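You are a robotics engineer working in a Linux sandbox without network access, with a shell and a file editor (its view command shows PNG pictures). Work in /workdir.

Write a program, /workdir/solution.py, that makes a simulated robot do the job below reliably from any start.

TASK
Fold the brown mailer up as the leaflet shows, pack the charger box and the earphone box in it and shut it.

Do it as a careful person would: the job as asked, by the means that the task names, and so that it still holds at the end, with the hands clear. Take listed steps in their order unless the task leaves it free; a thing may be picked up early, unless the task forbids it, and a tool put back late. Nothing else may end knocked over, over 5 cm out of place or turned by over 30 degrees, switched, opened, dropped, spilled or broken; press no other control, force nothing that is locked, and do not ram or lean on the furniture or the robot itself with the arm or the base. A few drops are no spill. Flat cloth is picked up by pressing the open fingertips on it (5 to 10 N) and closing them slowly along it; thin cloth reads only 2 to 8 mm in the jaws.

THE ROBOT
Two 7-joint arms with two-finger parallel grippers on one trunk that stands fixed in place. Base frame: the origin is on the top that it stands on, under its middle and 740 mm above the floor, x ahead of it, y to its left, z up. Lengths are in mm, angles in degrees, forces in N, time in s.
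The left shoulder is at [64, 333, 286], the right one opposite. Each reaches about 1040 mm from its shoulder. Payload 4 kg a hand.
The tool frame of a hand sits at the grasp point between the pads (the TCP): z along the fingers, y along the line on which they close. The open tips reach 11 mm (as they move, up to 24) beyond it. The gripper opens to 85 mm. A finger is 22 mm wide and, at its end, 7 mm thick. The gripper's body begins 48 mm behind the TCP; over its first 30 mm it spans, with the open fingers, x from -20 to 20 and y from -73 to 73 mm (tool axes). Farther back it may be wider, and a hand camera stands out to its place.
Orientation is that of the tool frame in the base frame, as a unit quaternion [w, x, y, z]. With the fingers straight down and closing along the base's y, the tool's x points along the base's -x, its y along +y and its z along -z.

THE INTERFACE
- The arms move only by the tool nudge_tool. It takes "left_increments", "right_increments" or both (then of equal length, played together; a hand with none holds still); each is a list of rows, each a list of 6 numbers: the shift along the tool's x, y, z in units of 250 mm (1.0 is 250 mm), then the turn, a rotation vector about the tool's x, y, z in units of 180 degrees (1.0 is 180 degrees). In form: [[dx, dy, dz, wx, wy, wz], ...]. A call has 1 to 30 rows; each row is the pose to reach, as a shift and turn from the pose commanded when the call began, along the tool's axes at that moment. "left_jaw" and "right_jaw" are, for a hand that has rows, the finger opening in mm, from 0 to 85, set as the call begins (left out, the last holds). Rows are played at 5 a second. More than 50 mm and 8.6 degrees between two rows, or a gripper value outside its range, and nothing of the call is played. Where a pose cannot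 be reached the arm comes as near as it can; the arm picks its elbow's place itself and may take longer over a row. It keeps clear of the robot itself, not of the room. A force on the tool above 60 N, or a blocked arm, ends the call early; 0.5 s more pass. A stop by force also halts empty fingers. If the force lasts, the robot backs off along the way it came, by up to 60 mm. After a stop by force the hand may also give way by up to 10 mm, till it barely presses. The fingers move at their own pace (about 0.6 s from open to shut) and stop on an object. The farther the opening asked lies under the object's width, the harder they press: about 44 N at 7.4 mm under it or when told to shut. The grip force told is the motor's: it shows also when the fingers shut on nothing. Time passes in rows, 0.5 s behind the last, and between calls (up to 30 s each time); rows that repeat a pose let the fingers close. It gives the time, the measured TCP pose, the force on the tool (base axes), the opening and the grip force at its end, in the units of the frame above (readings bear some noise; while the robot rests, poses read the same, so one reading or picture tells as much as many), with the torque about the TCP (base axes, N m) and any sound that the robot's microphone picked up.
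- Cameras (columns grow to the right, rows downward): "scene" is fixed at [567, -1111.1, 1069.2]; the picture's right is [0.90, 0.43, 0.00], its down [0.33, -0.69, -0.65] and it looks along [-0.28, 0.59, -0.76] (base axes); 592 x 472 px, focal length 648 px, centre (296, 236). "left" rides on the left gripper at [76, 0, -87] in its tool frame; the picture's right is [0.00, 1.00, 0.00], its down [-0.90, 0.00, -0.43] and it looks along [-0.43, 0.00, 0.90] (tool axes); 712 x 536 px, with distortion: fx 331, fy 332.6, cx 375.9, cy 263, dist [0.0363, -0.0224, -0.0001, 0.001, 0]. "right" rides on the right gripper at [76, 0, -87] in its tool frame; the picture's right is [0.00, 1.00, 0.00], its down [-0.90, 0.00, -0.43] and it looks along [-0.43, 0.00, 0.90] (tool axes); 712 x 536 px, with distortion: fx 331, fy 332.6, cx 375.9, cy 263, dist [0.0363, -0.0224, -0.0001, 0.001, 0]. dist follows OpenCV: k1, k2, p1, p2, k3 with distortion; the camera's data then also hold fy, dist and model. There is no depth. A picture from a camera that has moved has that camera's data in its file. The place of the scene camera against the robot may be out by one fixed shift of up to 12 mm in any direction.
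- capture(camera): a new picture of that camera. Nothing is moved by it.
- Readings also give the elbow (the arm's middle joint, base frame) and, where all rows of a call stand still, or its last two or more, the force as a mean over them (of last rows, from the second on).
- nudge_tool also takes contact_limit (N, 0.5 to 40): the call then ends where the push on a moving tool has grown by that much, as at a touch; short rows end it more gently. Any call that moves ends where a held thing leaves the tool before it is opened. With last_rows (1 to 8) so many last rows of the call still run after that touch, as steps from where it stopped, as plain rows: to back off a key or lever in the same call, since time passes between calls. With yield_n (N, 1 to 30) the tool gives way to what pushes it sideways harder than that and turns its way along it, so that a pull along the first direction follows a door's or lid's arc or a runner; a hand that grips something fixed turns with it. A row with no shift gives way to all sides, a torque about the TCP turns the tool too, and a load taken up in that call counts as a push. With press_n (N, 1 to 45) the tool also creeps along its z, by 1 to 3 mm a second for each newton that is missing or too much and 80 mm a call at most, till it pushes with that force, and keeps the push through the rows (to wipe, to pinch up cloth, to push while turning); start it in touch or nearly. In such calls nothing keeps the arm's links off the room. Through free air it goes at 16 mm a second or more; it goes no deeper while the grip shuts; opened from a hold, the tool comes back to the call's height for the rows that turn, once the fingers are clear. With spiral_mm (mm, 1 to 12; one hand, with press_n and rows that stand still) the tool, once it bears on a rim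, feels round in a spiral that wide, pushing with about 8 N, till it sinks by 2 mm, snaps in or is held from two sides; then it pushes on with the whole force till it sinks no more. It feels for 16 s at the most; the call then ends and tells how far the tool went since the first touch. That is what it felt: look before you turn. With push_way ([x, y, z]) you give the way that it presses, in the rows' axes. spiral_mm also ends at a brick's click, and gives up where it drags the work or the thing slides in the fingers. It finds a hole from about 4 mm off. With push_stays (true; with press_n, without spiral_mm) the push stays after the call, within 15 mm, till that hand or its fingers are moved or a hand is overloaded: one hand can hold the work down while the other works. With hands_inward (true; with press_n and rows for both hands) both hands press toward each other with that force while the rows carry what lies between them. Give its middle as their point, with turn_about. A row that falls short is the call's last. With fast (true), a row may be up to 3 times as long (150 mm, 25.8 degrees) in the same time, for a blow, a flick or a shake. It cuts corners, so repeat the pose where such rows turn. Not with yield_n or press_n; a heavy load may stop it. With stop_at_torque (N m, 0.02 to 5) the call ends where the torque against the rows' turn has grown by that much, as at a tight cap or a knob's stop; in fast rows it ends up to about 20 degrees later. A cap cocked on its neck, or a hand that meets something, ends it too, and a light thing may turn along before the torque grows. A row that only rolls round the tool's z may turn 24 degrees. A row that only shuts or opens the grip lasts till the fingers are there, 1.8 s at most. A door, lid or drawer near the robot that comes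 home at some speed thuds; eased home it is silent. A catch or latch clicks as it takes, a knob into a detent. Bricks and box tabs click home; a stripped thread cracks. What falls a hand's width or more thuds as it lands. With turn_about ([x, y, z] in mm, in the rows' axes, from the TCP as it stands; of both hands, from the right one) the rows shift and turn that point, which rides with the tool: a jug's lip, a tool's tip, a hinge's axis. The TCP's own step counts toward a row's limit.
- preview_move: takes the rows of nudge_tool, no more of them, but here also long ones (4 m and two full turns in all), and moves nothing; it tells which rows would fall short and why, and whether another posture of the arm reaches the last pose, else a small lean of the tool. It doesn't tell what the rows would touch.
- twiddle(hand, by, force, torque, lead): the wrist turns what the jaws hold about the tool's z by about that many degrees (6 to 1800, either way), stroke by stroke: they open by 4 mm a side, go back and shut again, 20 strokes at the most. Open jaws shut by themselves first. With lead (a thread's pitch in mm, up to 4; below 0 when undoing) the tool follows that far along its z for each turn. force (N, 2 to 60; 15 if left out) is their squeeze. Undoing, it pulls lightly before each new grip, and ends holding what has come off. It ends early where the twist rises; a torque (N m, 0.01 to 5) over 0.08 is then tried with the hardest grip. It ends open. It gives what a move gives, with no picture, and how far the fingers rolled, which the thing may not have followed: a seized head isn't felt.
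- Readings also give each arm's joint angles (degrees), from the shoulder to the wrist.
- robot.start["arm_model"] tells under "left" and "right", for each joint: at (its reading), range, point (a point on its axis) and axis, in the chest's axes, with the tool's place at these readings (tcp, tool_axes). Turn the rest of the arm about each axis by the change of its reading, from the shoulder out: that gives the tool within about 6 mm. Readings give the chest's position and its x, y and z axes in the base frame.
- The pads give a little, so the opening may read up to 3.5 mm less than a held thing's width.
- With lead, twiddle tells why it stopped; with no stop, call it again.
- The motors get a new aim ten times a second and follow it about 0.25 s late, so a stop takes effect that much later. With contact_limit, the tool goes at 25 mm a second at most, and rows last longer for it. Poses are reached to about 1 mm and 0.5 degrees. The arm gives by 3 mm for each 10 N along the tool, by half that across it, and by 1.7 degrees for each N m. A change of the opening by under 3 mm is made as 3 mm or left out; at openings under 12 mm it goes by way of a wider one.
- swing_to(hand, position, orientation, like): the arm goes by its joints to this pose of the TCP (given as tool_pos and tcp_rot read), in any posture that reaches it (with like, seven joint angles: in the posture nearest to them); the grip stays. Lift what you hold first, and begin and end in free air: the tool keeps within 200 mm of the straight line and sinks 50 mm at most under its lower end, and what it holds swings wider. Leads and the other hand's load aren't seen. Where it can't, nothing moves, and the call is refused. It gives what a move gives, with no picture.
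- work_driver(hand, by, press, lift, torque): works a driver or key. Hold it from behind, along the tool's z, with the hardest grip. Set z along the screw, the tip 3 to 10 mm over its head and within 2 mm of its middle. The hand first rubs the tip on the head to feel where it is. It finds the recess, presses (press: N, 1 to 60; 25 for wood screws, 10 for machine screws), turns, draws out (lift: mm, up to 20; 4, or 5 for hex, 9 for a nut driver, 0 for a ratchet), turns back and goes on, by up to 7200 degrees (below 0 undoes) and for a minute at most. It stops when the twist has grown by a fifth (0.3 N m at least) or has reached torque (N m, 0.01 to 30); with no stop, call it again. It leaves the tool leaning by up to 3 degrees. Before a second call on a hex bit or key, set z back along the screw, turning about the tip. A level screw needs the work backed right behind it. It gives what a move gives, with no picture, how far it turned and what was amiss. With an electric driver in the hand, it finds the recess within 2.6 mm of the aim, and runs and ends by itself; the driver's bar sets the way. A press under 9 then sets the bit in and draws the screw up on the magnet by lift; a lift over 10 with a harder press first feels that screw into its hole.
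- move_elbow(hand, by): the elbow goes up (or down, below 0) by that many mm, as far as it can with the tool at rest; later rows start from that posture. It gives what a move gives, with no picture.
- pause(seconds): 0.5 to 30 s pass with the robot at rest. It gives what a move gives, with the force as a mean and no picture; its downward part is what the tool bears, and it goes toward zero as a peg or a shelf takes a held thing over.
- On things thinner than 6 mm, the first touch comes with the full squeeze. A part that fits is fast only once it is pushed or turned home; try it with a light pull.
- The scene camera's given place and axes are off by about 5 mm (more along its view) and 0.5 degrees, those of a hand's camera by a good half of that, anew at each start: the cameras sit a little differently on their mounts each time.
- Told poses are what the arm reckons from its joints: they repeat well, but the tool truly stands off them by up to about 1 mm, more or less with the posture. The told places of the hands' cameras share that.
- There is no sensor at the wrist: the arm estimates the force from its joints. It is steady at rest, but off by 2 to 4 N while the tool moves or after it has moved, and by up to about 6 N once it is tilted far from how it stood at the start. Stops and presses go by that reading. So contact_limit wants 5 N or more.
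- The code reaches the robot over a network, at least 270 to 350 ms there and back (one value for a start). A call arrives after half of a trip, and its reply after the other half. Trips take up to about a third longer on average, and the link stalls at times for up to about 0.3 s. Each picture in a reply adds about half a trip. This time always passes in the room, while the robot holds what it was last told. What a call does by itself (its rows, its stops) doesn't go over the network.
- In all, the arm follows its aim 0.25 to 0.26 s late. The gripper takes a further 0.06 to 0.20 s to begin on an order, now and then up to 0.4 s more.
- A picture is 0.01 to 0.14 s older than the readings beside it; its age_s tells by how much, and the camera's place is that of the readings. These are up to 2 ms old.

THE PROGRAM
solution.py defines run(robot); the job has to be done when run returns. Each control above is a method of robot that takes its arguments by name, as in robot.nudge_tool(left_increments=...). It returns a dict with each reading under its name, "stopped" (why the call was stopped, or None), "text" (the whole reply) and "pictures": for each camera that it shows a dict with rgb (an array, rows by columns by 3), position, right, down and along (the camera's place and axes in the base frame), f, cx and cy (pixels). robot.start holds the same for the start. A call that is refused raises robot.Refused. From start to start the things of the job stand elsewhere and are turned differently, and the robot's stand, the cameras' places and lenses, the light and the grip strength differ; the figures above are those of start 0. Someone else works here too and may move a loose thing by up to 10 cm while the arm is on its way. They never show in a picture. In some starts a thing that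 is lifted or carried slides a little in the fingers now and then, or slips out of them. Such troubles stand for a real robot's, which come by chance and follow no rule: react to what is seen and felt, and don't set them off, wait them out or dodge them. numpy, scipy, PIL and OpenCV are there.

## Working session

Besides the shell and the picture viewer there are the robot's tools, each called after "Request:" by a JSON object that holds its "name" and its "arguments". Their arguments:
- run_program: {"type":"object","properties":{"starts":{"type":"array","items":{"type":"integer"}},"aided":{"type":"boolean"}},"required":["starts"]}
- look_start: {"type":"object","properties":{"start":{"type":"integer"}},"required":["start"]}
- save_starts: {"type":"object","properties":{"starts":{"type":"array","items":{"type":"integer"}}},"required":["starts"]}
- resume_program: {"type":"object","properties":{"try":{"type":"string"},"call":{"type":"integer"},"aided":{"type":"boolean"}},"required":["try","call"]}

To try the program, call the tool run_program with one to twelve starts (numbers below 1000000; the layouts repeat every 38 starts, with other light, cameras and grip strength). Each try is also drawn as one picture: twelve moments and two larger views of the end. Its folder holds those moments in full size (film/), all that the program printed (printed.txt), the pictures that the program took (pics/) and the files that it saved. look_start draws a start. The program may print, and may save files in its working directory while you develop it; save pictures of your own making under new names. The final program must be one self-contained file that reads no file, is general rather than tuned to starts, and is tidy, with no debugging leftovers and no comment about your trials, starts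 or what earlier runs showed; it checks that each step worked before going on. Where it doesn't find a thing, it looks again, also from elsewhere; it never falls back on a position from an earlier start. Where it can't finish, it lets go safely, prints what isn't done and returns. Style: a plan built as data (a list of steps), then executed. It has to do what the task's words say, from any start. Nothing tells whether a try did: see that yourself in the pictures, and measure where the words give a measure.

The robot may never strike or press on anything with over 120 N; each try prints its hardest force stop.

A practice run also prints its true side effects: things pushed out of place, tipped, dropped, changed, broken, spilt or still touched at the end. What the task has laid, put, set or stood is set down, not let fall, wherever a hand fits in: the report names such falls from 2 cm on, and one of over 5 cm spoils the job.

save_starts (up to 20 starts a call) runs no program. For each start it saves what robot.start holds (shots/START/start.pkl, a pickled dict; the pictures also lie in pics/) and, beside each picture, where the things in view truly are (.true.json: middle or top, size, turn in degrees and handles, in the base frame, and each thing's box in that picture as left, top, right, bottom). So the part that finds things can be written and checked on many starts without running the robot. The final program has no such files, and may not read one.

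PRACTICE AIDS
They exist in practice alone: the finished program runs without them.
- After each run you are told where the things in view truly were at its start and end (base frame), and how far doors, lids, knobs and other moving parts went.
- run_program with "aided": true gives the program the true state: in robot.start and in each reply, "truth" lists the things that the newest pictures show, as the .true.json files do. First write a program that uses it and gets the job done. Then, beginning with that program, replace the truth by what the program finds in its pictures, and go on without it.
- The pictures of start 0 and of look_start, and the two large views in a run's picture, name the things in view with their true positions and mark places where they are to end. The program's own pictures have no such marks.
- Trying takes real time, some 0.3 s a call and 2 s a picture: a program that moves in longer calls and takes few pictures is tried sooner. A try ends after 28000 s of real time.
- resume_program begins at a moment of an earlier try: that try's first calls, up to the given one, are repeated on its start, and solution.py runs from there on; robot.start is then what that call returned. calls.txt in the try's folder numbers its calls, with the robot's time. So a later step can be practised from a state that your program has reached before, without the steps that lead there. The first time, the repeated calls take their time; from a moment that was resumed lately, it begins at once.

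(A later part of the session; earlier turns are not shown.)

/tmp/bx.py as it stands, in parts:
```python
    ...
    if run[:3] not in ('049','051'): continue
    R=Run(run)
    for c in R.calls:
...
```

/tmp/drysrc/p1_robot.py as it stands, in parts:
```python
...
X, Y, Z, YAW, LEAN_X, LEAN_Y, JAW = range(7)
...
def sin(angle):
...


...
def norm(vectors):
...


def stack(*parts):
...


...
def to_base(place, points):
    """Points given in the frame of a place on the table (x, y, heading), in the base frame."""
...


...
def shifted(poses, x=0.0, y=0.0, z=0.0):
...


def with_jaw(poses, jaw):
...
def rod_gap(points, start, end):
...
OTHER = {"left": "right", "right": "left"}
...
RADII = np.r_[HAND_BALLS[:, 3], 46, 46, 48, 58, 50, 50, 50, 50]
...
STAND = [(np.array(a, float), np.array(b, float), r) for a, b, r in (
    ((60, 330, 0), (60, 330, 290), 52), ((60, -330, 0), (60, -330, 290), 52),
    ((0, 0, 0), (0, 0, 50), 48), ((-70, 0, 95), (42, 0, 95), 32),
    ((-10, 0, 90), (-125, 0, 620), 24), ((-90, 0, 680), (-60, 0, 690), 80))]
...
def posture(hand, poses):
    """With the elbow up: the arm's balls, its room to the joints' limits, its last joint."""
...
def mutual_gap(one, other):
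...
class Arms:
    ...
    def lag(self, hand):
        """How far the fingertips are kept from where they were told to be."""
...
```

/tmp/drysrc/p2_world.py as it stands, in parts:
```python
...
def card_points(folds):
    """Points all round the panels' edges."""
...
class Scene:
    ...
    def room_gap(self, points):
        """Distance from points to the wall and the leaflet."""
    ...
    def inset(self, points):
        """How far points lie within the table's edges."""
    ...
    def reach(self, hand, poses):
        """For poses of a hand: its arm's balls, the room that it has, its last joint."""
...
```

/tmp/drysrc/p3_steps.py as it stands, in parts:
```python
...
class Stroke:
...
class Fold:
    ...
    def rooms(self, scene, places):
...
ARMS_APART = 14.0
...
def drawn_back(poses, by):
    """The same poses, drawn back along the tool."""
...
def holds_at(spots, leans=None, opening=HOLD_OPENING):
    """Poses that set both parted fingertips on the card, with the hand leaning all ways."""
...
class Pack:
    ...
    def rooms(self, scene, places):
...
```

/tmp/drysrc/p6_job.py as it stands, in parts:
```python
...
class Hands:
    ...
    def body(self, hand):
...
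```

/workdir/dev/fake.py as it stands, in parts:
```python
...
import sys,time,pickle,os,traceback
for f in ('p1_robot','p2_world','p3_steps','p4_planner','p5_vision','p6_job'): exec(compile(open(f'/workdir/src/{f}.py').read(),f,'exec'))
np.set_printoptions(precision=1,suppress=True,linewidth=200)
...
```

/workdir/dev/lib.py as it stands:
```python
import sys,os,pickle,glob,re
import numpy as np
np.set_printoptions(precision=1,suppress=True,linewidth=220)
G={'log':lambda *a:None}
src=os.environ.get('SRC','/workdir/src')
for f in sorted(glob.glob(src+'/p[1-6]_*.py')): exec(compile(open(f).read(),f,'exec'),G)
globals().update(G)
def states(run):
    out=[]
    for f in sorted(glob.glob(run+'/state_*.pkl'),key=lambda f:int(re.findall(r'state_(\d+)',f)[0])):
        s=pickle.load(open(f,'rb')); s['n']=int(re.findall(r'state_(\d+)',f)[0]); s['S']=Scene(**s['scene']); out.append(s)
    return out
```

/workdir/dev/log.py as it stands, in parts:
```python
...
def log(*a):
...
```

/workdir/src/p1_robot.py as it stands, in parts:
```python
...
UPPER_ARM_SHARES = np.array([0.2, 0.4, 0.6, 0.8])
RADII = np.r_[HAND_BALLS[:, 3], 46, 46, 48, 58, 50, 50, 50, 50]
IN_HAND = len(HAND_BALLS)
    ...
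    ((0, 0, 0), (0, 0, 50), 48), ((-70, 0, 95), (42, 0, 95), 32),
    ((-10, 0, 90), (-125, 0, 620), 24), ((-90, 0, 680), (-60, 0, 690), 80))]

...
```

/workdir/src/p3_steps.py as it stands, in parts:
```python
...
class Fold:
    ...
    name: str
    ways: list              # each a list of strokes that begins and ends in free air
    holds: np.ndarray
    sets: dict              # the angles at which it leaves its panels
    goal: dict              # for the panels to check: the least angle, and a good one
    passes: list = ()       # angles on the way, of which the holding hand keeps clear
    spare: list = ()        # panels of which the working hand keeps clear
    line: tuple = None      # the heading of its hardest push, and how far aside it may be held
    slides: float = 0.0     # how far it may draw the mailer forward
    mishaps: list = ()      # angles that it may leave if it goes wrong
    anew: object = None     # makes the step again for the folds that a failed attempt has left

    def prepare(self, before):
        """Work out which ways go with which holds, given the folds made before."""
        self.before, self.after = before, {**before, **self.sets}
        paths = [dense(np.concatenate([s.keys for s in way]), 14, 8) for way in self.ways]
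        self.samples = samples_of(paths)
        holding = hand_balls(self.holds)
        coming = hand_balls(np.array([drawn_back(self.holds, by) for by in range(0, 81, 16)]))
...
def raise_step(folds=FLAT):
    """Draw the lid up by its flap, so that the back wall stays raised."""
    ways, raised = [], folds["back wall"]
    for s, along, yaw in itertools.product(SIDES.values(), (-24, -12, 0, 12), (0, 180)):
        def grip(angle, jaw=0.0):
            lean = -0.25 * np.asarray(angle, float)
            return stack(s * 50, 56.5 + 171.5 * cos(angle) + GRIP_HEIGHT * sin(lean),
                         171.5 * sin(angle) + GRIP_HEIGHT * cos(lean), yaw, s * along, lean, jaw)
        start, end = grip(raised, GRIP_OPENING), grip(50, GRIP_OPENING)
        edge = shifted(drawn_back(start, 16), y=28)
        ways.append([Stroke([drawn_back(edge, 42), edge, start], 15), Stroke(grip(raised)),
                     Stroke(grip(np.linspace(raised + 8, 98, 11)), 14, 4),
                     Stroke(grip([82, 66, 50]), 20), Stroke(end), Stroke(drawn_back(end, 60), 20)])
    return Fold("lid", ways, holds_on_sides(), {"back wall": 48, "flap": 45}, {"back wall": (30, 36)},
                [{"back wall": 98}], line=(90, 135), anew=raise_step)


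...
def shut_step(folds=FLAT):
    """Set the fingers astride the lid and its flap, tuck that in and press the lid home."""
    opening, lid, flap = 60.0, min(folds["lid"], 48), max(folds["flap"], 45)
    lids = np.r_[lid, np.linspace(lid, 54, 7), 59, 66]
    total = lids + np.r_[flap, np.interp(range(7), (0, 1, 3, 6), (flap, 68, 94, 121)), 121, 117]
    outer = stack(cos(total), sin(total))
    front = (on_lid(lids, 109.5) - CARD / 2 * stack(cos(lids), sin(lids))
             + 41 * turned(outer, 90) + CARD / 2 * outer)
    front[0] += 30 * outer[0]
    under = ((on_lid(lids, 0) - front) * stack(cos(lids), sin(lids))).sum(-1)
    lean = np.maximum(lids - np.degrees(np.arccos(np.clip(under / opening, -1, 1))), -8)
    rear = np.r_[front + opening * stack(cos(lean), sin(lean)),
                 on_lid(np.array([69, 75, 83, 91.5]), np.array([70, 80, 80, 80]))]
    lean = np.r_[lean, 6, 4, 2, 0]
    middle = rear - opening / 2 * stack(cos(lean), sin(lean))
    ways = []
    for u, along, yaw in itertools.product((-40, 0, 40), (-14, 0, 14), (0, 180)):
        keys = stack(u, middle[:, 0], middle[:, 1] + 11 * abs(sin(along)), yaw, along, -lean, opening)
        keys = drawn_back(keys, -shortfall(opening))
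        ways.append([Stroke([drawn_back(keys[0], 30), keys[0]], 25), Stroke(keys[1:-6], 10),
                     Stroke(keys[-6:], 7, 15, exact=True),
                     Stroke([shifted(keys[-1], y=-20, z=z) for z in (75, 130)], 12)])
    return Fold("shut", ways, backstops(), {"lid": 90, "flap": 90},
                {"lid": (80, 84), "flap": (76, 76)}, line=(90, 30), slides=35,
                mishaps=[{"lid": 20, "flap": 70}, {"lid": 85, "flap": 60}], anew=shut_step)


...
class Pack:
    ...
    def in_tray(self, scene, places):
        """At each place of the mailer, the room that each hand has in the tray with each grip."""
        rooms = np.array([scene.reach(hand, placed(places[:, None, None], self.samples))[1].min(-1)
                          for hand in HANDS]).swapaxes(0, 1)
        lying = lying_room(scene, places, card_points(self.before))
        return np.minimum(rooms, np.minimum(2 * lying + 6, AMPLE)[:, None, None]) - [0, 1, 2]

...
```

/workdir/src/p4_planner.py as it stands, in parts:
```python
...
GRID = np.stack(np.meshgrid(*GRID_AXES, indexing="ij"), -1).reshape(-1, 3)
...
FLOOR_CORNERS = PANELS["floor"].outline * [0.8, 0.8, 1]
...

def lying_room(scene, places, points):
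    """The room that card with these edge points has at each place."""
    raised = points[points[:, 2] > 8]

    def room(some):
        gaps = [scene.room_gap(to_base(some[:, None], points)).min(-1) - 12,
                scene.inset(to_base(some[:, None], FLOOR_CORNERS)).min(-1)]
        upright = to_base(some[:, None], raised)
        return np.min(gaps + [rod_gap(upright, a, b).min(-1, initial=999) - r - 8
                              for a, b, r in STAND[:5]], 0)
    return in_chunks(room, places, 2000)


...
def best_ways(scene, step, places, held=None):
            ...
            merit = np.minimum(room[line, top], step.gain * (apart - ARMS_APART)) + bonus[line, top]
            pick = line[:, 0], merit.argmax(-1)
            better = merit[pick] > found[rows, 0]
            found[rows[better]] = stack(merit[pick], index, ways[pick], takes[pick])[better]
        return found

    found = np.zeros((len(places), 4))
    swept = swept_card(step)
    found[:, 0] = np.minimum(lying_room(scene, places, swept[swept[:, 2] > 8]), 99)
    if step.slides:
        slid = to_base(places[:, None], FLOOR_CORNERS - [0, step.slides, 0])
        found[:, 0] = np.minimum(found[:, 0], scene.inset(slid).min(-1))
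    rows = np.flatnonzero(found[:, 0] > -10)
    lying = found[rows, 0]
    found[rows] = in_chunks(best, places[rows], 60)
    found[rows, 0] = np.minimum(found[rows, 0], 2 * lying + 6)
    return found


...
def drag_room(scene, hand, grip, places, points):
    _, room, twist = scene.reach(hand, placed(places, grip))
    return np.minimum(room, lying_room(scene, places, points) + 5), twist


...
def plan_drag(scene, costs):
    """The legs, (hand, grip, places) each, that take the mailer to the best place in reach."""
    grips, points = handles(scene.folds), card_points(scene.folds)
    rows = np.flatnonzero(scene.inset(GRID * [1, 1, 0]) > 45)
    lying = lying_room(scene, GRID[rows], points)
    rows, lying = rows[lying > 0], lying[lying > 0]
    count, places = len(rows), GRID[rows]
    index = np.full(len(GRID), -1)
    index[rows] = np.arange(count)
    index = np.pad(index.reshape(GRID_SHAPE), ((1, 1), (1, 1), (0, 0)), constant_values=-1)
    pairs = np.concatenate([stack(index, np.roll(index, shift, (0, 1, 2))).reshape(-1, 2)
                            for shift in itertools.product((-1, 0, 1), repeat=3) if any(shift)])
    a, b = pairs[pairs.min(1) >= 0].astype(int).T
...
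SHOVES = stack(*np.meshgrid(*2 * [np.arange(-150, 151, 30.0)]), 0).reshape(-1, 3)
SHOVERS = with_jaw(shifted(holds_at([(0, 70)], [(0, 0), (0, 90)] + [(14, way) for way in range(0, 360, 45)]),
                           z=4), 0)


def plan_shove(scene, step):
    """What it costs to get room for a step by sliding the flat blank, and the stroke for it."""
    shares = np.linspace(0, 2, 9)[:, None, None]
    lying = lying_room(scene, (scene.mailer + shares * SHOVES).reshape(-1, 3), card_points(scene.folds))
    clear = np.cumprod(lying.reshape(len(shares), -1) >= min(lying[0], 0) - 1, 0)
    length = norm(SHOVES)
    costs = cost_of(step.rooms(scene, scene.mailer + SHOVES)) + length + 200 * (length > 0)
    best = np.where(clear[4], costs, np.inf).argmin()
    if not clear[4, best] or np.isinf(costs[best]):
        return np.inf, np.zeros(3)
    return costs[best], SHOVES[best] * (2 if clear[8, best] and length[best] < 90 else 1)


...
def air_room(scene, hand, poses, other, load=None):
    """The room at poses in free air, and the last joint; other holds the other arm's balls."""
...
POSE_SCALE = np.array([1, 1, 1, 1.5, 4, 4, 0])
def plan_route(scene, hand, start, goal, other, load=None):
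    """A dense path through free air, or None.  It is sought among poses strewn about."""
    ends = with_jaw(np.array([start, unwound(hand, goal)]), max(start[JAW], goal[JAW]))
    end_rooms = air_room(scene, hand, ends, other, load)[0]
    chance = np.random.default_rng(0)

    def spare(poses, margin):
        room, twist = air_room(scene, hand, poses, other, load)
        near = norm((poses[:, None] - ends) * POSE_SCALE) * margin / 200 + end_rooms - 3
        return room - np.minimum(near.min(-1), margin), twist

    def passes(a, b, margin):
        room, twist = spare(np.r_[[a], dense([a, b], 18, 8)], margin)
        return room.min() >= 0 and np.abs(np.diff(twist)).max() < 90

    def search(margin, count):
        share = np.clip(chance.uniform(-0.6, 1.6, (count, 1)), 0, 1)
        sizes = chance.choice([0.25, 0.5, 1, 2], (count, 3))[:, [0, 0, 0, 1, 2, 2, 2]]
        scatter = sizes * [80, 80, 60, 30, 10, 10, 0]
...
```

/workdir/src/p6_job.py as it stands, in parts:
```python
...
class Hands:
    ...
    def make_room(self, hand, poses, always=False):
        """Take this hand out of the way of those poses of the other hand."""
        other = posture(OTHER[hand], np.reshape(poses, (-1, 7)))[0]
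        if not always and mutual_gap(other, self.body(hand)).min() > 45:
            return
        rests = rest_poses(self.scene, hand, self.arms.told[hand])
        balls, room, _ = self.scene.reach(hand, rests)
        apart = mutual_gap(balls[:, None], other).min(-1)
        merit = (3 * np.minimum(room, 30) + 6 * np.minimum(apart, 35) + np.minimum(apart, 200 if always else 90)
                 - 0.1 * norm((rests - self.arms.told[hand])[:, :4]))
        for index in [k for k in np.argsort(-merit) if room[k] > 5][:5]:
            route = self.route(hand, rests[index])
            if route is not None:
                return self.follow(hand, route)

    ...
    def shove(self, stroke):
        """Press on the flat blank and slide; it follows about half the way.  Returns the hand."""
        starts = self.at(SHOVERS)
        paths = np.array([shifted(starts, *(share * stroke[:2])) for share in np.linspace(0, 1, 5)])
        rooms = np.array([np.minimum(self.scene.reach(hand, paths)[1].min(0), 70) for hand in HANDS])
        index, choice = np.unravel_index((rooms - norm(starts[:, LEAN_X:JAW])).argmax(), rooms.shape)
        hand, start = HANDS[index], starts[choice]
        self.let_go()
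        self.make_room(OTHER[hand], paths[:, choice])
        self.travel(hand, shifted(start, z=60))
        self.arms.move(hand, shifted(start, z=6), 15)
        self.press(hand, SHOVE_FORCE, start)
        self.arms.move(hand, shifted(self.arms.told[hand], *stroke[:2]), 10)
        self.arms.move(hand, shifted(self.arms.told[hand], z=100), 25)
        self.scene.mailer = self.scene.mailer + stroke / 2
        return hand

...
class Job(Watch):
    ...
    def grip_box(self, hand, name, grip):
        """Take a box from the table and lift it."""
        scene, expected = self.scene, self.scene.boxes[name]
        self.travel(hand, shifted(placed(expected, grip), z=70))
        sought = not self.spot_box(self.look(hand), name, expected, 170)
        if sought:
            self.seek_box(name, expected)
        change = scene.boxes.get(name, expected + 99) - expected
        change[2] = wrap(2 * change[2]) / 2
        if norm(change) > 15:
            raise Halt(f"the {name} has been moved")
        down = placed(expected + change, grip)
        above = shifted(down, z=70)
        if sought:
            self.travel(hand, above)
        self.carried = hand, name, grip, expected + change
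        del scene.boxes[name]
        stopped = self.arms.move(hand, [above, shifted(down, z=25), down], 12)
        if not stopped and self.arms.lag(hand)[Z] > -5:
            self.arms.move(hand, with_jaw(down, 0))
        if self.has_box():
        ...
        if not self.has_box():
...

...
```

```bash
cd /workdir; rm -rf /tmp/src_051; cp -r src /tmp/src_051; cat > /tmp/ed.py <<'EOF'
def rep(f, a, b, n=1):
    p = f'/workdir/src/{f}.py'; s = open(p).read()
    assert s.count(a) >= 1, (f, a)
    assert n == 0 or s.count(a) == n, (f, a, s.count(a))
    open(p, 'w').write(s.replace(a, b))
EOF
cat > /tmp/e1.py <<'EOF'
exec(open('/tmp/ed.py').read())
rep('p4_planner', '''def lying_room(scene, places, points):
    """The room that card with these edge points has at each place."""
    raised = points[points[:, 2] > 8]

    def room(some):
        gaps = [scene.room_gap(to_base(some[:, None], points)).min(-1) - 12,
                scene.inset(to_base(some[:, None], FLOOR_CORNERS)).min(-1)]
''', '''def footing(folds):
    """Points of the mailer that have to lie on the table, lest it tip over the edge."""
    return np.r_[FLOOR_CORNERS, [(0, 110 * (folds["back wall"] < 70), 0)]]


def lying_room(scene, places, points, feet):
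    """The room that card with these edge points and this footing has at each place."""
    raised = points[points[:, 2] > 8]

    def room(some):
        gaps = [scene.room_gap(to_base(some[:, None], points)).min(-1) - 12,
                scene.inset(to_base(some[:, None], feet)).min(-1)]
''')
rep('p4_planner', '''    found[:, 0] = np.minimum(lying_room(scene, places, swept[swept[:, 2] > 8]), 99)
    if step.slides:
        slid = to_base(places[:, None], FLOOR_CORNERS - [0, step.slides, 0])
        found[:, 0] = np.minimum(found[:, 0], scene.inset(slid).min(-1))
''', '''    feet = np.r_[footing(step.before), FLOOR_CORNERS - [0, step.slides, 0], [(0, step.rests, 0)]]
    found[:, 0] = np.minimum(lying_room(scene, places, swept[swept[:, 2] > 8], feet), 99)
''')
rep('p4_planner', "np.minimum(room, lying_room(scene, places, points) + 5), twist", "np.minimum(room, lying_room(scene, places, points, footing(scene.folds)) + 5), twist")
rep('p4_planner', "lying = lying_room(scene, GRID[rows], points)", "lying = lying_room(scene, GRID[rows], points, footing(scene.folds))")
rep('p4_planner', '''    lying = lying_room(scene, (scene.mailer + shares * SHOVES).reshape(-1, 3), card_points(scene.folds))
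''', '''    lying = lying_room(scene, (scene.mailer + shares * SHOVES).reshape(-1, 3),
                       card_points(scene.folds), footing(scene.folds))
''')
rep('p3_steps', "lying_room(scene, places, card_points(self.before))", "lying_room(scene, places, card_points(self.before), FLOOR_CORNERS)")
rep('p3_steps', '''    slides: float = 0.0     # how far it may draw the mailer forward
''', '''    slides: float = 0.0     # how far it may draw the mailer forward
    rests: float = 0.0      # how far toward the lid the card has to rest on the table
''')
rep('p3_steps', '''[{"back wall": 98}], line=(90, 135), anew=raise_step)''', '''[{"back wall": 98}], line=(90, 135), rests=175, anew=raise_step)''')
# routes
rep('p1_robot', "46, 46, 48, 58, 50, 50, 50, 50]", "46, 46, 48, 60, 62, 62, 62, 62]")
rep('p1_robot', '''    ((-10, 0, 90), (-125, 0, 620), 24), ((-90, 0, 680), (-60, 0, 690), 80))]''', '''    ((-10, 0, 90), (-125, 0, 620), 24), ((-90, 0, 680), (-60, 0, 690), 80),
    ((60, 330, 250), (60, 330, 300), 70), ((60, -330, 250), (60, -330, 300), 70))]''')
rep('p4_planner', '''    end_rooms = air_room(scene, hand, ends, other, load)[0]
    chance = np.random.default_rng(0)

    def spare(poses, margin):
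        room, twist = air_room(scene, hand, poses, other, load)
        near = norm((poses[:, None] - ends) * POSE_SCALE) * margin / 200 + end_rooms - 3
        return room - np.minimum(near.min(-1), margin), twist
''', '''    if mutual_gap(posture(hand, ends[1])[0], other) < 0:
        return None
    end_rooms = air_room(scene, hand, ends, other, load)[0]
    chance = np.random.default_rng(0)

    def spare(poses, margin):
        """The room beyond the margin; near a cramped end, less of it is asked for."""
        room, twist = air_room(scene, hand, poses, other, load)
        slopes = margin / 200 + np.maximum(-end_rooms, 0) / 150
        near = norm((poses[:, None] - ends) * POSE_SCALE) * slopes + end_rooms - 3
        return room - np.minimum(near.min(-1), margin), twist
''')
rep('p6_job', '''        balls, room, _ = self.scene.reach(hand, rests)
        apart =''', '''        balls, room, _ = self.scene.reach(hand, rests)
        room = np.minimum(room, mutual_gap(balls, self.body(OTHER[hand])) - ARMS_APART)
        apart =''')
EOF
python3 /tmp/e1.py; python3 - <<'EOF'
exec(open('/workdir/dev/lib.py').read())
p=np.array([ 120.4, -245.1,   76.4,   -3.8,   12.8,   -1.1,    0. ])
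b=posture('left',p)[0]
for a,c,r in STAND: g=rod_gap(b[:24],a,c)-RADII[:24]-r; print(a,c,r,g.argmin(),g.min().round(1),b[g.argmin()], np.sort(g)[:4])
EOF
grep -n -B12 -A6 BODY runs/051_start169/log.txt | cut -c1-220
sed -i 's/    R=Run(run)/    if not os.path.exists(f"\/workdir\/runs\/{run}\/rec.pkl"): continue\n    R=Run(run)/' /tmp/bx.py; (python3 /tmp/bx.py > /tmp/bx.txt 2>&1 &)
```

```text
[ 60. 330.   0.] [ 60. 330. 290.] 52 23 306.4 [132.8  15.5 556.3] [306.4 352.9 399.4 451.6]
[  60. -330.    0.] [  60. -330.  290.] 52 8 15.6 [ 136.7 -287.6  160.1] [15.6 23.3 25.1 26.8]
[0. 0. 0.] [ 0.  0. 50.] 48 3 205.5 [ 142.2 -205.8  160.4] [205.5 209.3 215.5 217.2]
[-70.   0.  95.] [42.  0. 95.] 32 3 186.1 [ 142.2 -205.8  160.4] [186.1 196.1 206.7 211.1]
[-10.   0.  90.] [-125.    0.  620.] 24 23 154.9 [132.8  15.5 556.3] [154.9 178.7 208.6 219. ]
[-90.   0. 680.] [-60.   0. 690.] 80 23 95.2 [132.8  15.5 556.3] [ 95.2 146.9 203.  265.4]
[ 60. 330. 250.] [ 60. 330. 300.] 70 23 282.2 [132.8  15.5 556.3] [282.2 329.9 377.7 430.9]
[  60. -330.  250.] [  60. -330.  300.] 70 14 14.6 [ 107.  -244.8  206.6] [14.6 15.6 19.1 27. ]
14-  #20 46s move_  l[-1 -1 1] r[0 0 0] M188,-275,2 y85 t0   right hand out of reach, approached as far as the arm can: row 1
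15-   view right [ 235.4 -176.   236.9  150.    21.4   21.1   85. ]
16-calibrated [ 187.4 -276.1   85.5] [0.2 0.3 0.1] 0.79 {'scene': array([-3.4, -3.2, -0.2, -0.4,  0.5, -0.5]), 'left': array([ 2.9,  0.4,  3.9, -0.1,  0.1,  0.3]), 'right': array([ 1. , -1. , -0.6, -0.1,  0.2, -0.1])}
17-   box earphone box [99. 84. 67. 75. 75. 65. 28. 28. 28. 72. 36. 28. 53. 58. 60. 66. 51. 67.] 0.61 [0.2 0.2 0.3]
18-   found earphone box [111.5 134.4  92.5] err [-0.5 -0.6  0.5] z,tilt [9. 0.] in mailer [401.8 111.4]
19-   box charger box [117. 117. 117.  90.  99.  70.  74.  62.  68.  47.  41.  56.  41.  39.  44.  39.  41.  38.] 0.67 [0.1 0.1 0.2]
20-   found charger box [ 267.5 -618.8   10. ] err [-0.5  0.2  0. ] z,tilt [10.  0.] in mailer [-335.7 -109.7]
21-== front wall
22-   at call 21
23-   shove [90.  0.  0.]
24-  #22 80s nudge R13 g85.2 l[-1 -1 1] r[0 0 0] M188,-275,2 y85 t0  
25-  #23 83s nudge L9 g0.0 l[-1 1 1] r[0 0 0] M188,-275,2 y85 t0   left hand out of reach, approached as far as the arm can: row 9 (row 9: the arm would meet the robot's body; short by 29.0 mm and 1.0 degrees)
26:   BODY mutual 54.29168846546051 (np.int64(18), np.int64(27)) stand [np.float64(15.612292449907144), np.float64(206.1548465540685)] [(array([ 120.4, -245.1,   76.4,   -3.8,   12.8,   -1.1,    0. ]), array([ 75. ,  50.
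27-HALT the left hand didn't get through: the left hand couldn't reach that far
28-  #24 85s nudge L6 g0.0 l[-1 0 1] r[0 0 0] M188,-275,2 y85 t0  
29-   view left [ 230.2 -181.4  242.8   30.    20.9   21.2    0. ]
30-   see [25, 26] 0.1s 0.82 n364 lead99 err [-0.7 -1.6  0.4] 
31-   shove [90.  0.  0.]
32-  #27 89s nudge L6 g0.0 l[-2 0 1] r[0 0 0] M188,-275,2 y85 t0  
```

```bash
cd /workdir; cat > /tmp/e2.py <<'EOF'
exec(open('/tmp/ed.py').read())
rep('p1_robot', ''', 80),
    ((60, 330, 250), (60, 330, 300), 70), ((60, -330, 250), (60, -330, 300), 70))]''', ''', 80))]''')
rep('p4_planner', '''SHOVERS = with_jaw(shifted(holds_at([(0, 70)], [(0, 0), (0, 90)] + [(14, way) for way in range(0, 360, 45)]),
                           z=4), 0)
''', '''SHOVERS = shifted(holds_at([(0, 70), (0, 15), (-45, 35), (45, 35), (0, 135)],
                           [(0, 0), (0, 90)] + [(14, way) for way in range(0, 360, 45)], 0), z=4)
''')
rep('p6_job', '''        index, choice = np.unravel_index((rooms - norm(starts[:, LEAN_X:JAW])).argmax(), rooms.shape)
''', '''        awkward = norm(SHOVERS[:, LEAN_X:JAW]) + 0.5 * norm(SHOVERS[:, :2] - SHOVERS[0, :2])
        index, choice = np.unravel_index((rooms - awkward).argmax(), rooms.shape)
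''')
EOF
python3 /tmp/e2.py; sed -n '/== shut/,$p' runs/051_start166/log.txt | cut -c1-220; sed -n '/== shut/,$p' runs/051_start167/log.txt | cut -c1-220
```

```text
== shut
   at call 425
   drag right [  0.  -56.5  26.    0.   24.    0.   34. ] [ 240. -200.   30.]
  #426 1024s nudge R9 g34.4 l[3 -2 -1] r[1 2 0] M277,-319,2 y90 t0 B=89 F=90 Lfe=89 Lid=-1 Lt=93 Lw=90 Rfe=89 Ri=85 Ro=89 Rt=94 Rw=91 T=44  
  #427 1026s nudge R5 g34.4 l[3 -2 -1] r[1 1 0] M277,-319,2 y90 t0 B=89 F=90 Lbe=89 Lfe=89 Li=85 Lid=-1 Lo=89 Lt=93 Rfe=89 Ri=85 Ro=89 Rt=94  
  #428 1028s nudge R1 g3.1 l[3 -2 -1] r[1 0 0] M277,-319,2 y91 t0 B=89 F=90 Lbe=89 Lfe=89 Li=85 Lid=-1 Lo=89 Lt=93 Rfe=89 Ri=85 Ro=89 Rt=94  
  #429 1031s nudge R11 g2.7 l[3 -1 -1] r[2 0 0] M239,-201,2 y30 t0 B=89 F=90 Lbe=89 Lfe=89 Li=85 Lo=89 Lt=93 Rfe=89 Ri=85 Ro=89 Rt=94  
   see [430, 431] 0.1s 0.71 n242 lead99 err [ 2.2 -0.9 -0.9] Rfe 83/89
 room 26.5 right hold [50.  69.6 42.  90.  32.9 19.   0. ] way [ 40.   57.4 193.8   0.    0.    8.   60. ]
  #432 1034s nudge R1 g34.0 l[3 -2 -1] r[0 1 0] M239,-200,2 y30 t0 B=89 F=90 Lbe=89 Lfe=89 Li=85 Lo=89 Lt=93 Rfe=89 Ri=85 Ro=89 Rt=94  
  #433 1036s nudge R6 g34.0 l[3 -2 -2] r[2 0 0] M239,-200,2 y30 t0 B=89 F=90 Lfe=89 Lt=93 Lw=90 Rfe=89 Ri=85 Ro=89 Rt=94 Rw=91 T=44  
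  #434 1040s nudge L18 g0.0 l[2 -1 -1] r[2 0 0] M239,-200,2 y30 t0 B=89 F=90 Lfe=89 Lt=93 Lw=90 Rfe=89 Ri=85 Ro=89 Rt=94 Rw=91 T=44   lag[ 0.9 -1.2  1. ]
  #435 1042s nudge L6 g0.0 l[0 0 -2] r[2 0 0] M240,-202,2 y29 t0 B=89 F=90 Lfe=89 Lt=93 Lw=90 Rfe=89 Ri=85 Ro=89 Rt=94 Rw=91 T=44  
  #436 1046s nudge R14 g60.1 l[0 0 -2] r[1 1 1] M240,-202,2 y29 t0 B=89 F=90 Lbe=89 Li=85 Lw=90 Rfe=89 Ri=85 Ro=89 Rt=94 Rw=91 T=44  
   see [437, 438, 439] 0.1s 0.72 n388 lead99 err [0.1 0.1 0.7] Rw 81/91 Rbe 84/89
 work
  #440 1050s nudge R3 g60.1 l[0 0 -2] r[2 4 2] M240,-202,2 y29 t0 B=89 F=90 Li=85 Lo=89 Lt=93 Lw=90 Rbe=89 Ri=85 Ro=89 Rt=94 Rw=91 T=44  
  #441 1055s nudge R21 g61.1 l[0 1 -2] r[1 0 3] M238,-200,2 y29 t0 B=91 F=90 Li=85 Lid=55 Lo=89 Lt=93 Lw=90 Rbe=89 Ri=85 Ro=89 Rt=94 Rw=91 T=117   lag[-0.3  2.3 -0.1]
  #442 1059s nudge R13 g65.1 l[0 0 -2] r[0 -2 21] M255,-229,2 y29 t0 B=90 F=90 Li=85 Lid=79 Lt=93 Lw=90 Rbe=89 Ri=85 Ro=89 Rt=94 Rw=91 T=102   lag[ 0.8 -0.7 -6.4]
   short 6.1
  #443 1060s nudge R1 g71.2 l[0 0 -2] r[-1 3 19] M256,-229,2 y29 t0 B=91 F=89 Li=85 Lid=83 Lt=93 Lw=90 Rbe=89 Ri=85 Ro=89 Rt=94 Rw=91 T=96   lag[ 1.4 -1.9 -5.9]
   short -0.5
  #444 1076s pause  l[0 0 -2] r[-1 0 20] M256,-229,2 y29 t0 B=91 F=89 Li=85 Lid=83 Lt=93 Lw=90 Rbe=89 Ri=85 Ro=89 Rt=94 Rw=91 T=95  
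  #445 1078s nudge R12 g59.2 l[0 0 -2] r[2 0 0] M256,-229,2 y29 t0 B=91 F=89 Li=85 Lid=80 Lt=93 Lw=90 Rbe=89 Ri=85 Ro=89 Rt=94 Rw=91 T=97 stopped in row 3 (right hand): the held thing left the tool; the commanded pose is
  #446 1080s nudge R10 g59.2 l[0 0 -2] r[2 1 0] M256,-229,2 y29 t0 B=91 F=89 Li=85 Lid=80 Lt=93 Lw=90 Rbe=89 Ri=85 Ro=89 Rt=94 Rw=91 T=97  
  #447 1082s nudge R3 g59.2 l[0 0 -2] r[0 0 0] M256,-229,2 y29 t0 B=91 F=89 Li=85 Lid=80 Lt=93 Lw=90 Rbe=89 Ri=85 Ro=89 Rt=94 Rw=91 T=97  
   view right [ 282.4 -248.2  228.7   29.9   14.9   -0.2   60. ]
   see [448, 449] 4.0s 0.76 n473 lead46 err [ 1.  -0.5  0.4] Rw 81/91 T 87/97 Rfe 83/89 Rbe 84/89
  #450 1090s nudge L6 g0.0 l[3 -1 -1] r[0 0 0] M256,-229,2 y29 t0 B=91 F=89 Li=85 Lid=80 Lo=89 Lt=93 Lw=90 Rbe=89 Rfe=89 Ri=85 Ro=89 Rt=94 Rw=91 T=97  
  #451 1094s nudge L15 g0.0 l[4 -1 -1] r[0 0 0] M256,-229,2 y29 t0 B=91 F=89 Li=85 Lid=80 Lo=89 Lt=93 Lw=90 Rbe=89 Rfe=89 Ri=85 Ro=89 Rt=94 Rw=91 T=97  
END {'mailer': array([ 256., -229.,   29.]), 'folds': {'floor': 0.0, 'front wall': 89.6, 'back wall': 91.2, 'lid': 80.8, 'flap': 97.6, 'left front ear': 89.5, 'left back ear': 89.5, 'left wing': 90.3, 'left outer wall': 
== shut
   at call 396
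 room 24.7 right hold [50.  68.4 42.  90.  19.  32.9  0. ] way [ 41.5  57.4 196.6   0.  -14.    8.   60. ]
  #397 954s nudge L20 g0.0 l[-1 2 -1] r[-1 0 0] M358,-317,2 y90 t0 B=89 F=89 Lfe=89 Lid=-1 Lt=91 Lw=90 Rfe=89 Ri=86 Ro=89 Rt=93 Rw=92 T=42  
  #398 957s nudge L11 g0.0 l[0 2 -2] r[-1 0 0] M358,-317,2 y90 t0 B=89 F=89 Lbe=89 Lid=-1 Lt=91 Lw=90 Rfe=89 Ri=86 Ro=89 Rt=93 Rw=92 T=42  
  #399 959s nudge L6 g0.0 l[-2 0 -2] r[-1 0 0] M358,-317,2 y90 t0 B=89 F=89 Lbe=89 Li=87 Lid=-1 Lw=90 Rfe=89 Ri=86 Ro=89 Rt=93 Rw=92 T=42  
  #400 962s nudge R11 g61.2 l[-2 0 -2] r[-1 0 0] M358,-317,2 y90 t0 B=89 F=89 Lbe=89 Li=87 Lid=-1 Lw=90 Rfe=89 Ri=86 Ro=89 Rt=93 Rw=92 T=42  
   see [401, 402, 403] 0.1s 0.79 n497 lead99 err [ 1.  -0.3 -0.3] 
 work
  #404 965s nudge R3 g61.2 l[-2 0 -2] r[0 -1 0] M358,-317,2 y90 t0 B=89 F=89 Lid=-1 Lo=89 Lt=91 Lw=90 Rbe=89 Ri=86 Ro=89 Rt=93 Rw=92 T=42  
  #405 970s nudge R20 g61.9 l[-3 0 -1] r[2 -1 1] M355,-318,2 y90 t0 B=91 F=89 Lid=55 Lo=89 Lt=91 Lw=90 Rbe=89 Ri=86 Ro=89 Rt=93 Rw=91 T=112   lag[-1.8  1.  -0.9]
  #406 974s nudge R13 g60.0 l[-1 -1 -3] r[-2 -1 5] M389,-317,2 y88 t0 B=90 F=89 Lid=90 Lo=89 Lt=91 Lw=90 Rbe=89 Ri=86 Ro=89 Rt=92 Rw=91 T=88   lag[-0.   2.  -1.6]
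   short 2.0
  #407 975s nudge R1 g60.4 l[-1 -1 -2] r[-3 -1 8] M389,-317,2 y88 t0 B=90 F=89 Lid=91 Lo=89 Lt=91 Lw=90 Rbe=89 Ri=86 Ro=89 Rt=92 Rw=91 T=88   lag[-0.   2.  -2.9]
   short 1.4
  #408 976s nudge R1 g60.8 l[-1 -1 -2] r[-3 0 11] M389,-317,2 y88 t0 B=90 F=89 Lid=91 Lo=89 Lt=91 Lw=90 Rbe=89 Ri=86 Ro=89 Rt=92 Rw=91 T=88   lag[-0.   1.9 -3.9]
   short 0.8
  #409 977s nudge R1 g61.2 l[-1 -1 -2] r[-4 0 12] M389,-317,2 y88 t0 B=90 F=89 Lid=91 Lo=89 Lt=91 Lw=90 Rbe=89 Ri=86 Ro=89 Rt=92 Rw=91 T=88   lag[ 0.   1.7 -4.6]
  #410 993s pause  l[-1 -1 -2] r[-4 0 12] M389,-317,2 y88 t0 B=90 F=89 Lid=91 Lo=89 Lt=91 Lw=90 Rbe=89 Ri=86 Ro=89 Rt=92 Rw=91 T=88  
  #411 996s nudge R12 g59.5 l[-1 -1 -2] r[-2 0 0] M389,-317,2 y88 t0 B=90 F=89 Lid=91 Lo=89 Lt=91 Lw=90 Rbe=89 Ri=86 Ro=89 Rt=92 Rw=91 T=88  
  #412 1000s nudge R14 g59.5 l[-1 -1 -2] r[-3 0 0] M389,-317,2 y88 t0 B=90 F=89 Lid=91 Lo=89 Lt=91 Lw=90 Rbe=89 Ri=86 Ro=89 Rt=92 Rw=91 T=88  
   view right [ 469.6 -283.3  131.7  179.9   21.2   21.5   60. ]
   see [413, 414] 0.8s 0.76 n474 lead99 err [-1.2 -0.8  0.3] Lid 84/91 Rfe 84/89
  #415 1004s nudge L6 g0.0 l[0 0 -3] r[-2 0 1] M389,-317,2 y88 t0 B=90 F=89 Lfe=89 Li=87 Lid=91 Lo=89 Lt=91 Lw=90 Rbe=89 Rfe=89 Ri=86 Ro=89 Rt=92 Rw=91 T=88  
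  #416 1006s nudge L8 g0.0 l[0 -1 -2] r[-2 0 1] M389,-317,2 y88 t0 B=90 F=89 Lfe=89 Li=87 Lid=91 Lo=89 Lt=91 Lw=90 Rbe=89 Rfe=89 Ri=86 Ro=89 Rt=92 Rw=91 T=88  
  #417 1011s nudge R20 g59.5 l[-1 0 -1] r[-1 0 0] M389,-317,2 y88 t0 B=90 F=89 Lfe=89 Li=87 Lid=91 Lo=89 Lt=91 Lw=90 Rbe=89 Rfe=89 Ri=86 Ro=89 Rt=92 Rw=91 T=88  
  #418 1013s nudge R3 g59.5 l[-1 0 -1] r[-3 -2 0] M389,-317,2 y88 t0 B=90 F=89 Lfe=89 Li=87 Lid=91 Lo=89 Lt=91 Lw=90 Rbe=89 Ri=86 Ro=89 Rt=92 Rw=91 T=88  
  #419 1016s nudge R11 g59.5 l[-1 0 -1] r[-1 0 0] M389,-317,2 y88 t0 B=90 Lfe=89 Li=87 Lid=91 Lo=89 Lt=91 Lw=90 Rbe=89 Rfe=89 Ri=86 Ro=89 Rt=92 Rw=91 T=88  
END {'mailer': array([ 389., -317.,   88.]), 'folds': {'floor': 0.0, 'front wall': 89.5, 'back wall': 90.9, 'lid': 91.5, 'flap': 88.1, 'left front ear': 89.5, 'left back ear': 89.5, 'left wing': 90.5, 'left outer wall': 
```

```bash
cd /workdir; cat > /tmp/e3.py <<'EOF'
exec(open('/tmp/ed.py').read())
rep('p3_steps', '''        ways.append([Stroke([drawn_back(keys[0], 30), keys[0]], 25), Stroke(keys[1:-6], 10),
                     Stroke(keys[-6:], 7, 15, exact=True),
                     Stroke([shifted(keys[-1], y=-20, z=z) for z in (75, 130)], 12)])
''', '''        top = stack(u, -50, 66 + 11 * abs(sin(along)), yaw, along, 0, 0)
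        ways.append([Stroke([drawn_back(keys[0], 30), keys[0]], 25), Stroke(keys[1:-6], 10),
                     Stroke(keys[-6:], 7, 8, exact=True),
                     Stroke(shifted(keys[-1], y=-20, z=75), 12), Stroke(shifted(top, z=65), 6),
                     Stroke(top, 6, 12, presses=16), Stroke(shifted(top, z=120), 14)])
''')
rep('p6_job', "self.arms.lag(hand)[Z] > -5", "self.arms.lag(hand)[Z] > -3.5")
EOF
python3 /tmp/e3.py; sed -n '/== left inner wall/,/== left wing/p' runs/051_start161/log.txt | cut -c1-200 | tail -42; cat /tmp/bx.txt | wc -l
```

```text
   view right [ 283.8 -457.3  133.7 -150.1    0.1  -30.1    0. ]
   see [431, 432, 435] 1.2s 0.68 n543 lead67 err [-0.9 -0.5 -0. ] Li 46/39 Rbe 83/89 Lt 79/87 Lw 4/32 Rt 93/82 Ri 86/96
   drag right [  0.  -56.5  26.    0.   24.    0.   34. ] [ 280. -320.   75.]
  #436 1054s nudge L1 g34.0 l[0 1 1] r[0 -1 -1] M280,-318,2 y75 t0 B=91 F=90 Lbe=89 Lfe=89 Li=39 Lid=-1 Lt=87 Lw=32 Rbe=89 Ri=96 Ro=89 Rt=82  
  #437 1056s nudge L6 g34.0 l[-1 0 0] r[0 -1 -1] M280,-318,2 y75 t0 F=90 Lfe=89 Li=39 Lid=-1 Lt=87 Lw=32 Rbe=89 Ri=96 Ro=89 Rt=82 T=28  
  #438 1059s nudge L10 g34.0 l[0 2 0] r[0 -1 -1] M280,-318,2 y75 t0 B=91 F=90 Lbe=89 Lfe=89 Li=39 Lid=-1 Lo=12 Lt=87 Lw=32 Ri=96 Rt=82 T=28   lag[-1.1 -1.5  0.2]
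  #439 1063s nudge R17 g34.0 l[0 1 0] r[0 0 0] M280,-318,2 y75 t0 B=91 F=90 Lbe=89 Lfe=89 Li=39 Lid=-1 Lo=12 Lt=87 Lw=32 Ri=96 Rt=82 T=28  
  #440 1068s nudge R16 g34.0 l[0 1 0] r[1 0 0] M280,-318,2 y75 t0 B=91 F=90 Lbe=89 Lfe=89 Lid=-1 Lw=32 Rbe=89 Ri=96 Ro=89 Rt=82 T=28  
  #441 1069s nudge R5 g34.0 l[0 1 0] r[1 0 0] M280,-318,2 y75 t0 B=91 F=90 Lbe=89 Lfe=89 Li=39 Lid=-1 Lo=12 Rbe=89 Ri=96 Ro=89 Rt=82  
  #442 1071s nudge R1 g3.2 l[0 1 0] r[1 0 0] M279,-318,2 y75 t0 B=91 F=90 Lbe=89 Lfe=89 Li=39 Lid=-1 Lo=12 Rbe=89 Ri=96 Ro=89 Rt=82  
  #443 1072s nudge R1 g2.9 l[0 1 0] r[1 0 0] M279,-320,2 y75 t0 B=91 F=90 Lbe=89 Lfe=89 Li=39 Lid=-1 Lo=12 Rbe=89 Ri=96 Ro=89 Rt=82  
   see [444, 445] 0.1s 0.70 n192 lead99 err [-0.7 -0.9 -0.7] Li 48/39 Rt 93/82 Ri 86/96
 room 7.7 right hold [ 52.  -56.5  26.    0.   24.    0.   34. ] way [-135.   34.  128.  -90.  -28.    0.    0.]
  #446 1074s nudge R1 g34.0 l[0 1 0] r[1 0 1] M280,-320,2 y75 t0 B=91 F=90 Lbe=89 Lfe=88 Li=39 Lid=-1 Lo=12 Rfe=89 Ri=96 Ro=89 Rt=82  
  #447 1076s nudge R6 g34.0 l[0 1 0] r[1 0 0] M280,-320,2 y75 t0 B=91 F=90 Lbe=89 Lfe=88 Lid=-1 Lw=32 Rfe=89 Ri=96 Ro=89 Rt=82 T=28  
  #448 1079s nudge R6 g34.0 l[0 1 0] r[0 0 0] M280,-320,2 y75 t0 B=91 F=90 Lbe=89 Lfe=88 Li=39 Lid=-1 Lo=12 Lw=32 Rfe=89 Rt=82 T=28  
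  #449 1082s nudge L10 g34.0 l[-1 1 1] r[1 0 0] M280,-320,2 y75 t0 B=91 F=90 Lbe=89 Lfe=88 Lid=-1 Lw=32 Rfe=89 Ri=96 Ro=89 Rt=82 T=28   lag[0.9 0.3 1.3]
  #450 1084s nudge L5 g34.0 l[-1 1 0] r[1 0 0] M280,-320,2 y75 t0 B=91 F=90 Lbe=89 Lfe=88 Lid=-1 Lw=32 Rfe=89 Ri=96 Ro=89 Rt=82 T=28   lag[1.5 0.7 0.2]
  #451 1085s nudge L1 g2.9 l[0 1 0] r[1 0 0] M278,-319,2 y75 t0 B=91 F=90 Lbe=89 Lfe=88 Lid=-1 Lw=32 Rfe=89 Ri=96 Ro=89 Rt=82 T=28   lag[1.6 0.8 0.4]
  #452 1088s nudge R12 g0.0 l[0 1 0] r[1 -1 0] M278,-319,2 y74 t0 B=91 F=90 Lfe=88 Li=38 Lid=-1 Lo=12 Lw=32 Rfe=89 Ri=96 Ro=89 Rt=82  
   see [453, 454, 455] 0.1s 0.71 n423 lead99 err [ 0.5  0.2 -0.5] Li 47/38 Rbe 83/89 Lt 80/87 Lw 4/32 Rt 93/82 Ri 86/96
 work
  #456 1092s nudge R7 g0.0 l[-1 3 1] r[2 -4 2] M276,-316,2 y73 t0 B=84 F=89 Lbe=89 Lfe=88 Li=38 Lt=87 Lw=53 Rbe=89 Rfe=89 Ri=96 Ro=89 Rt=82   lag[-0.3  1.2 -0.7]
  #457 1096s nudge R11 g0.0 l[-1 1 0] r[2 -1 0] M278,-318,2 y75 t0 B=88 F=89 Lbe=89 Lid=-3 Lw=32 Rbe=89 Rfe=89 Ri=96 Ro=89 Rt=82 T=28  
  #458 1097s nudge R4 g0.0 l[0 1 1] r[0 -1 -2] M278,-318,2 y74 t0 B=88 F=89 Lbe=89 Li=38 Lid=-3 Lw=32 Rbe=89 Rfe=89 Ri=96 Ro=89 Rt=82 T=28  
  #459 1101s pause  l[0 1 1] r[0 -1 -2] M278,-318,2 y74 t0 B=88 F=89 Lbe=89 Li=38 Lid=-3 Lw=32 Rbe=89 Rfe=89 Ri=96 Ro=89 Rt=82 T=28  
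  #460 1104s nudge R8 g0.0 l[-1 1 1] r[1 0 0] M278,-318,2 y75 t0 B=88 F=89 Li=38 Lid=-3 Lt=87 Lw=32 Rbe=89 Rfe=89 Ri=96 Ro=89 Rt=82  
  #461 1106s nudge R6 g52.8 l[-1 1 1] r[0 -2 -2] M278,-318,2 y75 t0 B=88 F=89 Lfe=88 Li=38 Lo=13 Lt=87 Lw=32 Rbe=89 Rfe=89 Ri=96 Ro=89 Rt=82  
  #462 1110s nudge R18 g52.8 l[-1 1 0] r[1 0 -1] M278,-318,2 y74 t0 B=88 F=89 Lbe=102 Lfe=102 Li=52 Lo=5 Lt=125 Rbe=89 Rfe=89 Ri=96 Ro=89 Rt=82  
  #463 1112s nudge R1 g37.6 l[-2 0 0] r[0 -1 0] M278,-318,2 y75 t0 F=89 Lbe=102 Lfe=102 Li=52 Lo=7 Lt=125 Lw=32 Rbe=89 Rfe=89 Ri=96 Ro=89 Rt=82  
  #464 1113s nudge R1 g23.6 l[-2 0 0] r[1 -1 -2] M278,-318,2 y75 t0 F=89 Lbe=102 Lfe=102 Li=52 Lo=7 Lt=125 Lw=32 Rbe=89 Rfe=89 Ri=96 Ro=89 Rt=82  
  #465 1115s nudge R1 g6.1 l[-2 -1 1] r[2 1 -1] M277,-321,3 y75 t0 F=89 Lbe=95 Lfe=94 Li=68 Lo=-2 Lt=111 Lw=32 Rbe=89 Rfe=89 Ri=96 Ro=89 Rt=82  
  #466 1117s nudge R6 g3.2 l[-3 -1 2] r[-1 -1 28] M277,-320,2 y75 t0 F=91 Lbe=90 Lfe=90 Li=81 Lt=99 Lw=32 Rbe=89 Rfe=89 Ri=96 Ro=89 Rt=82   lag[  0.8   0.2 -10. ]
  #467 1119s nudge R6 g30.0 l[-1 0 1] r[0 0 0] M278,-318,2 y74 t0 F=90 Lbe=99 Lfe=99 Li=65 Lo=8 Lt=115 Lw=32 Rbe=89 Rfe=89 Ri=96 Ro=89 Rt=82  
  #468 1120s nudge R3 g0.0 l[-1 0 1] r[0 -2 -1] M278,-318,2 y74 t0 F=90 Lbe=99 Lfe=99 Li=65 Lo=8 Lt=115 Lw=32 Rbe=89 Rfe=89 Ri=96 Ro=89 Rt=82  
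  #469 1122s nudge R3 g0.0 l[-1 1 1] r[1 -2 6] M278,-318,2 y74 t0 F=90 Lbe=99 Lfe=99 Li=65 Lo=8 Lt=115 Lw=32 Rbe=89 Rfe=89 Ri=96 Ro=89 Rt=82   lag[-0.8  0.3 -2.2]
  #470 1123s nudge R3 g0.0 l[-2 1 1] r[2 -1 28] M278,-318,2 y74 t0 F=91 Lbe=99 Lfe=99 Li=65 Lo=8 Lt=115 Lw=32 Rbe=89 Rfe=89 Ri=96 Ro=89 Rt=82   lag[-2.3  0.9 -9.5]
  #471 1125s nudge R4 g0.0 l[-1 0 1] r[0 -2 -2] M278,-318,3 y74 t1 B=89 F=90 Lbe=99 Lfe=99 Li=65 Lw=32 Rbe=89 Rfe=89 Ri=96 Ro=89 Rt=82  
  #472 1127s nudge R3 g0.0 l[-1 0 1] r[0 -2 0] M278,-318,3 y74 t1 B=89 F=90 Lbe=99 Lfe=99 Lid=-3 Lw=32 Rbe=89 Rfe=89 Ri=96 Ro=89 Rt=82  
   view right [ 260.5 -435.2  143.4  -30.    21.4  -20.7    0. ]
   see [473, 474] 3.3s 0.59 n351 lead10 err [-0.7  1.3  0.1] Rbe 83/89 Lfe 87/99 Lw 4/32 Lbe 89/99 Rt 93/82 Ri 86/96
== left wing
76
```

```bash
cd /workdir; python3 - <<'EOF'
import re,glob
for f in sorted(glob.glob('runs/0[45]*/log.txt')):
    if f[5:8] not in ('049','051','044','050'): continue
    t=open(f).read()
    for m in re.finditer(r'== (\w+) inner wall\n(.*?)(?===|\Z)',t,re.S):
        s=m[1][0].upper()
        for w in m[2].split(' work\n')[1:]:
            L=[l for l in w.split('\n') if l.startswith('  #')]
            i=[k for k,l in enumerate(L) if re.search(r'nudge [LR]1 g2[34]',l)]
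            if not i: print(f[9:17],s,'no'); continue
            i=i[0]; out=[]
            for l in L[i+1:i+8]:
                g=re.search(r' g([\d.]+)',l); lag=re.search(r'lag\[(.*?)\]',l)
                out.append((g[1] if g else '-')+('/%d'%float(lag[1].split()[2]) if lag else ''))
            last={k:v for l in L[:i+9] for k,v in re.findall(r'(%s[oti])=(-?\d+)'%s,l)}
            print(f[9:17],s,' '.join(out),last)
EOF
```

```text
start116 R no
start116 L 9.2/-1 30.4/-1 0.0/-1 0.0/-7 0.0/-15 0.0/-1 0.0/-1 {'Li': '86', 'Lt': '92', 'Lo': '89'}
start118 R no
start118 L 9.2 30.0 0.0/-1 0.0/-7 0.0/-14 0.0 0.0 {'Li': '85', 'Lt': '93', 'Lo': '89'}
start119 R no
start119 R no
start119 R no
start119 R 9.2 30.0 0.0 0.0/-6 0.0/-14 0.0/-1 0.0 {'Ri': '67', 'Ro': '50', 'Rt': '37'}
start119 R 9.2 30.0 0.0 0.0/-6 0.0/-10 0.0 0.0 {'Ri': '69', 'Rt': '37', 'Ro': '50'}
start120 R no
start120 L no
start124 R no
start124 L no
start126 R no
start126 L no
start127 R no
start127 L no
start143 R no
start143 L no
start146 R no
start146 L no
start153 R no
start153 L no
start160 R no
start160 L no
start161 R 9.1 9.1/-5 29.6 0.0 0.0/-7 0.0/-15 0.0 {'Ri': '86', 'Ro': '89', 'Rt': '93'}
start161 L no
start161 L 3.2 3.2/-11 30.0 0.0 0.0/-1 0.0/-2 0.0/-8 {'Li': '39', 'Lt': '87', 'Lo': '12'}
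start161 L 6.1 3.2/-10 30.0 0.0 0.0/-2 0.0/-9 0.0 {'Li': '65', 'Lt': '115', 'Lo': '8'}
start166 R no
start166 L no
start167 R no
start167 L no
start168 R no
start168 L no
start169 R no
start169 L no
start170 R 9.2 9.2/-7 30.3 0.0 0.0/-7 0.0/-14 0.0 {'Ri': '85', 'Ro': '89', 'Rt': '94'}
start170 L no
```

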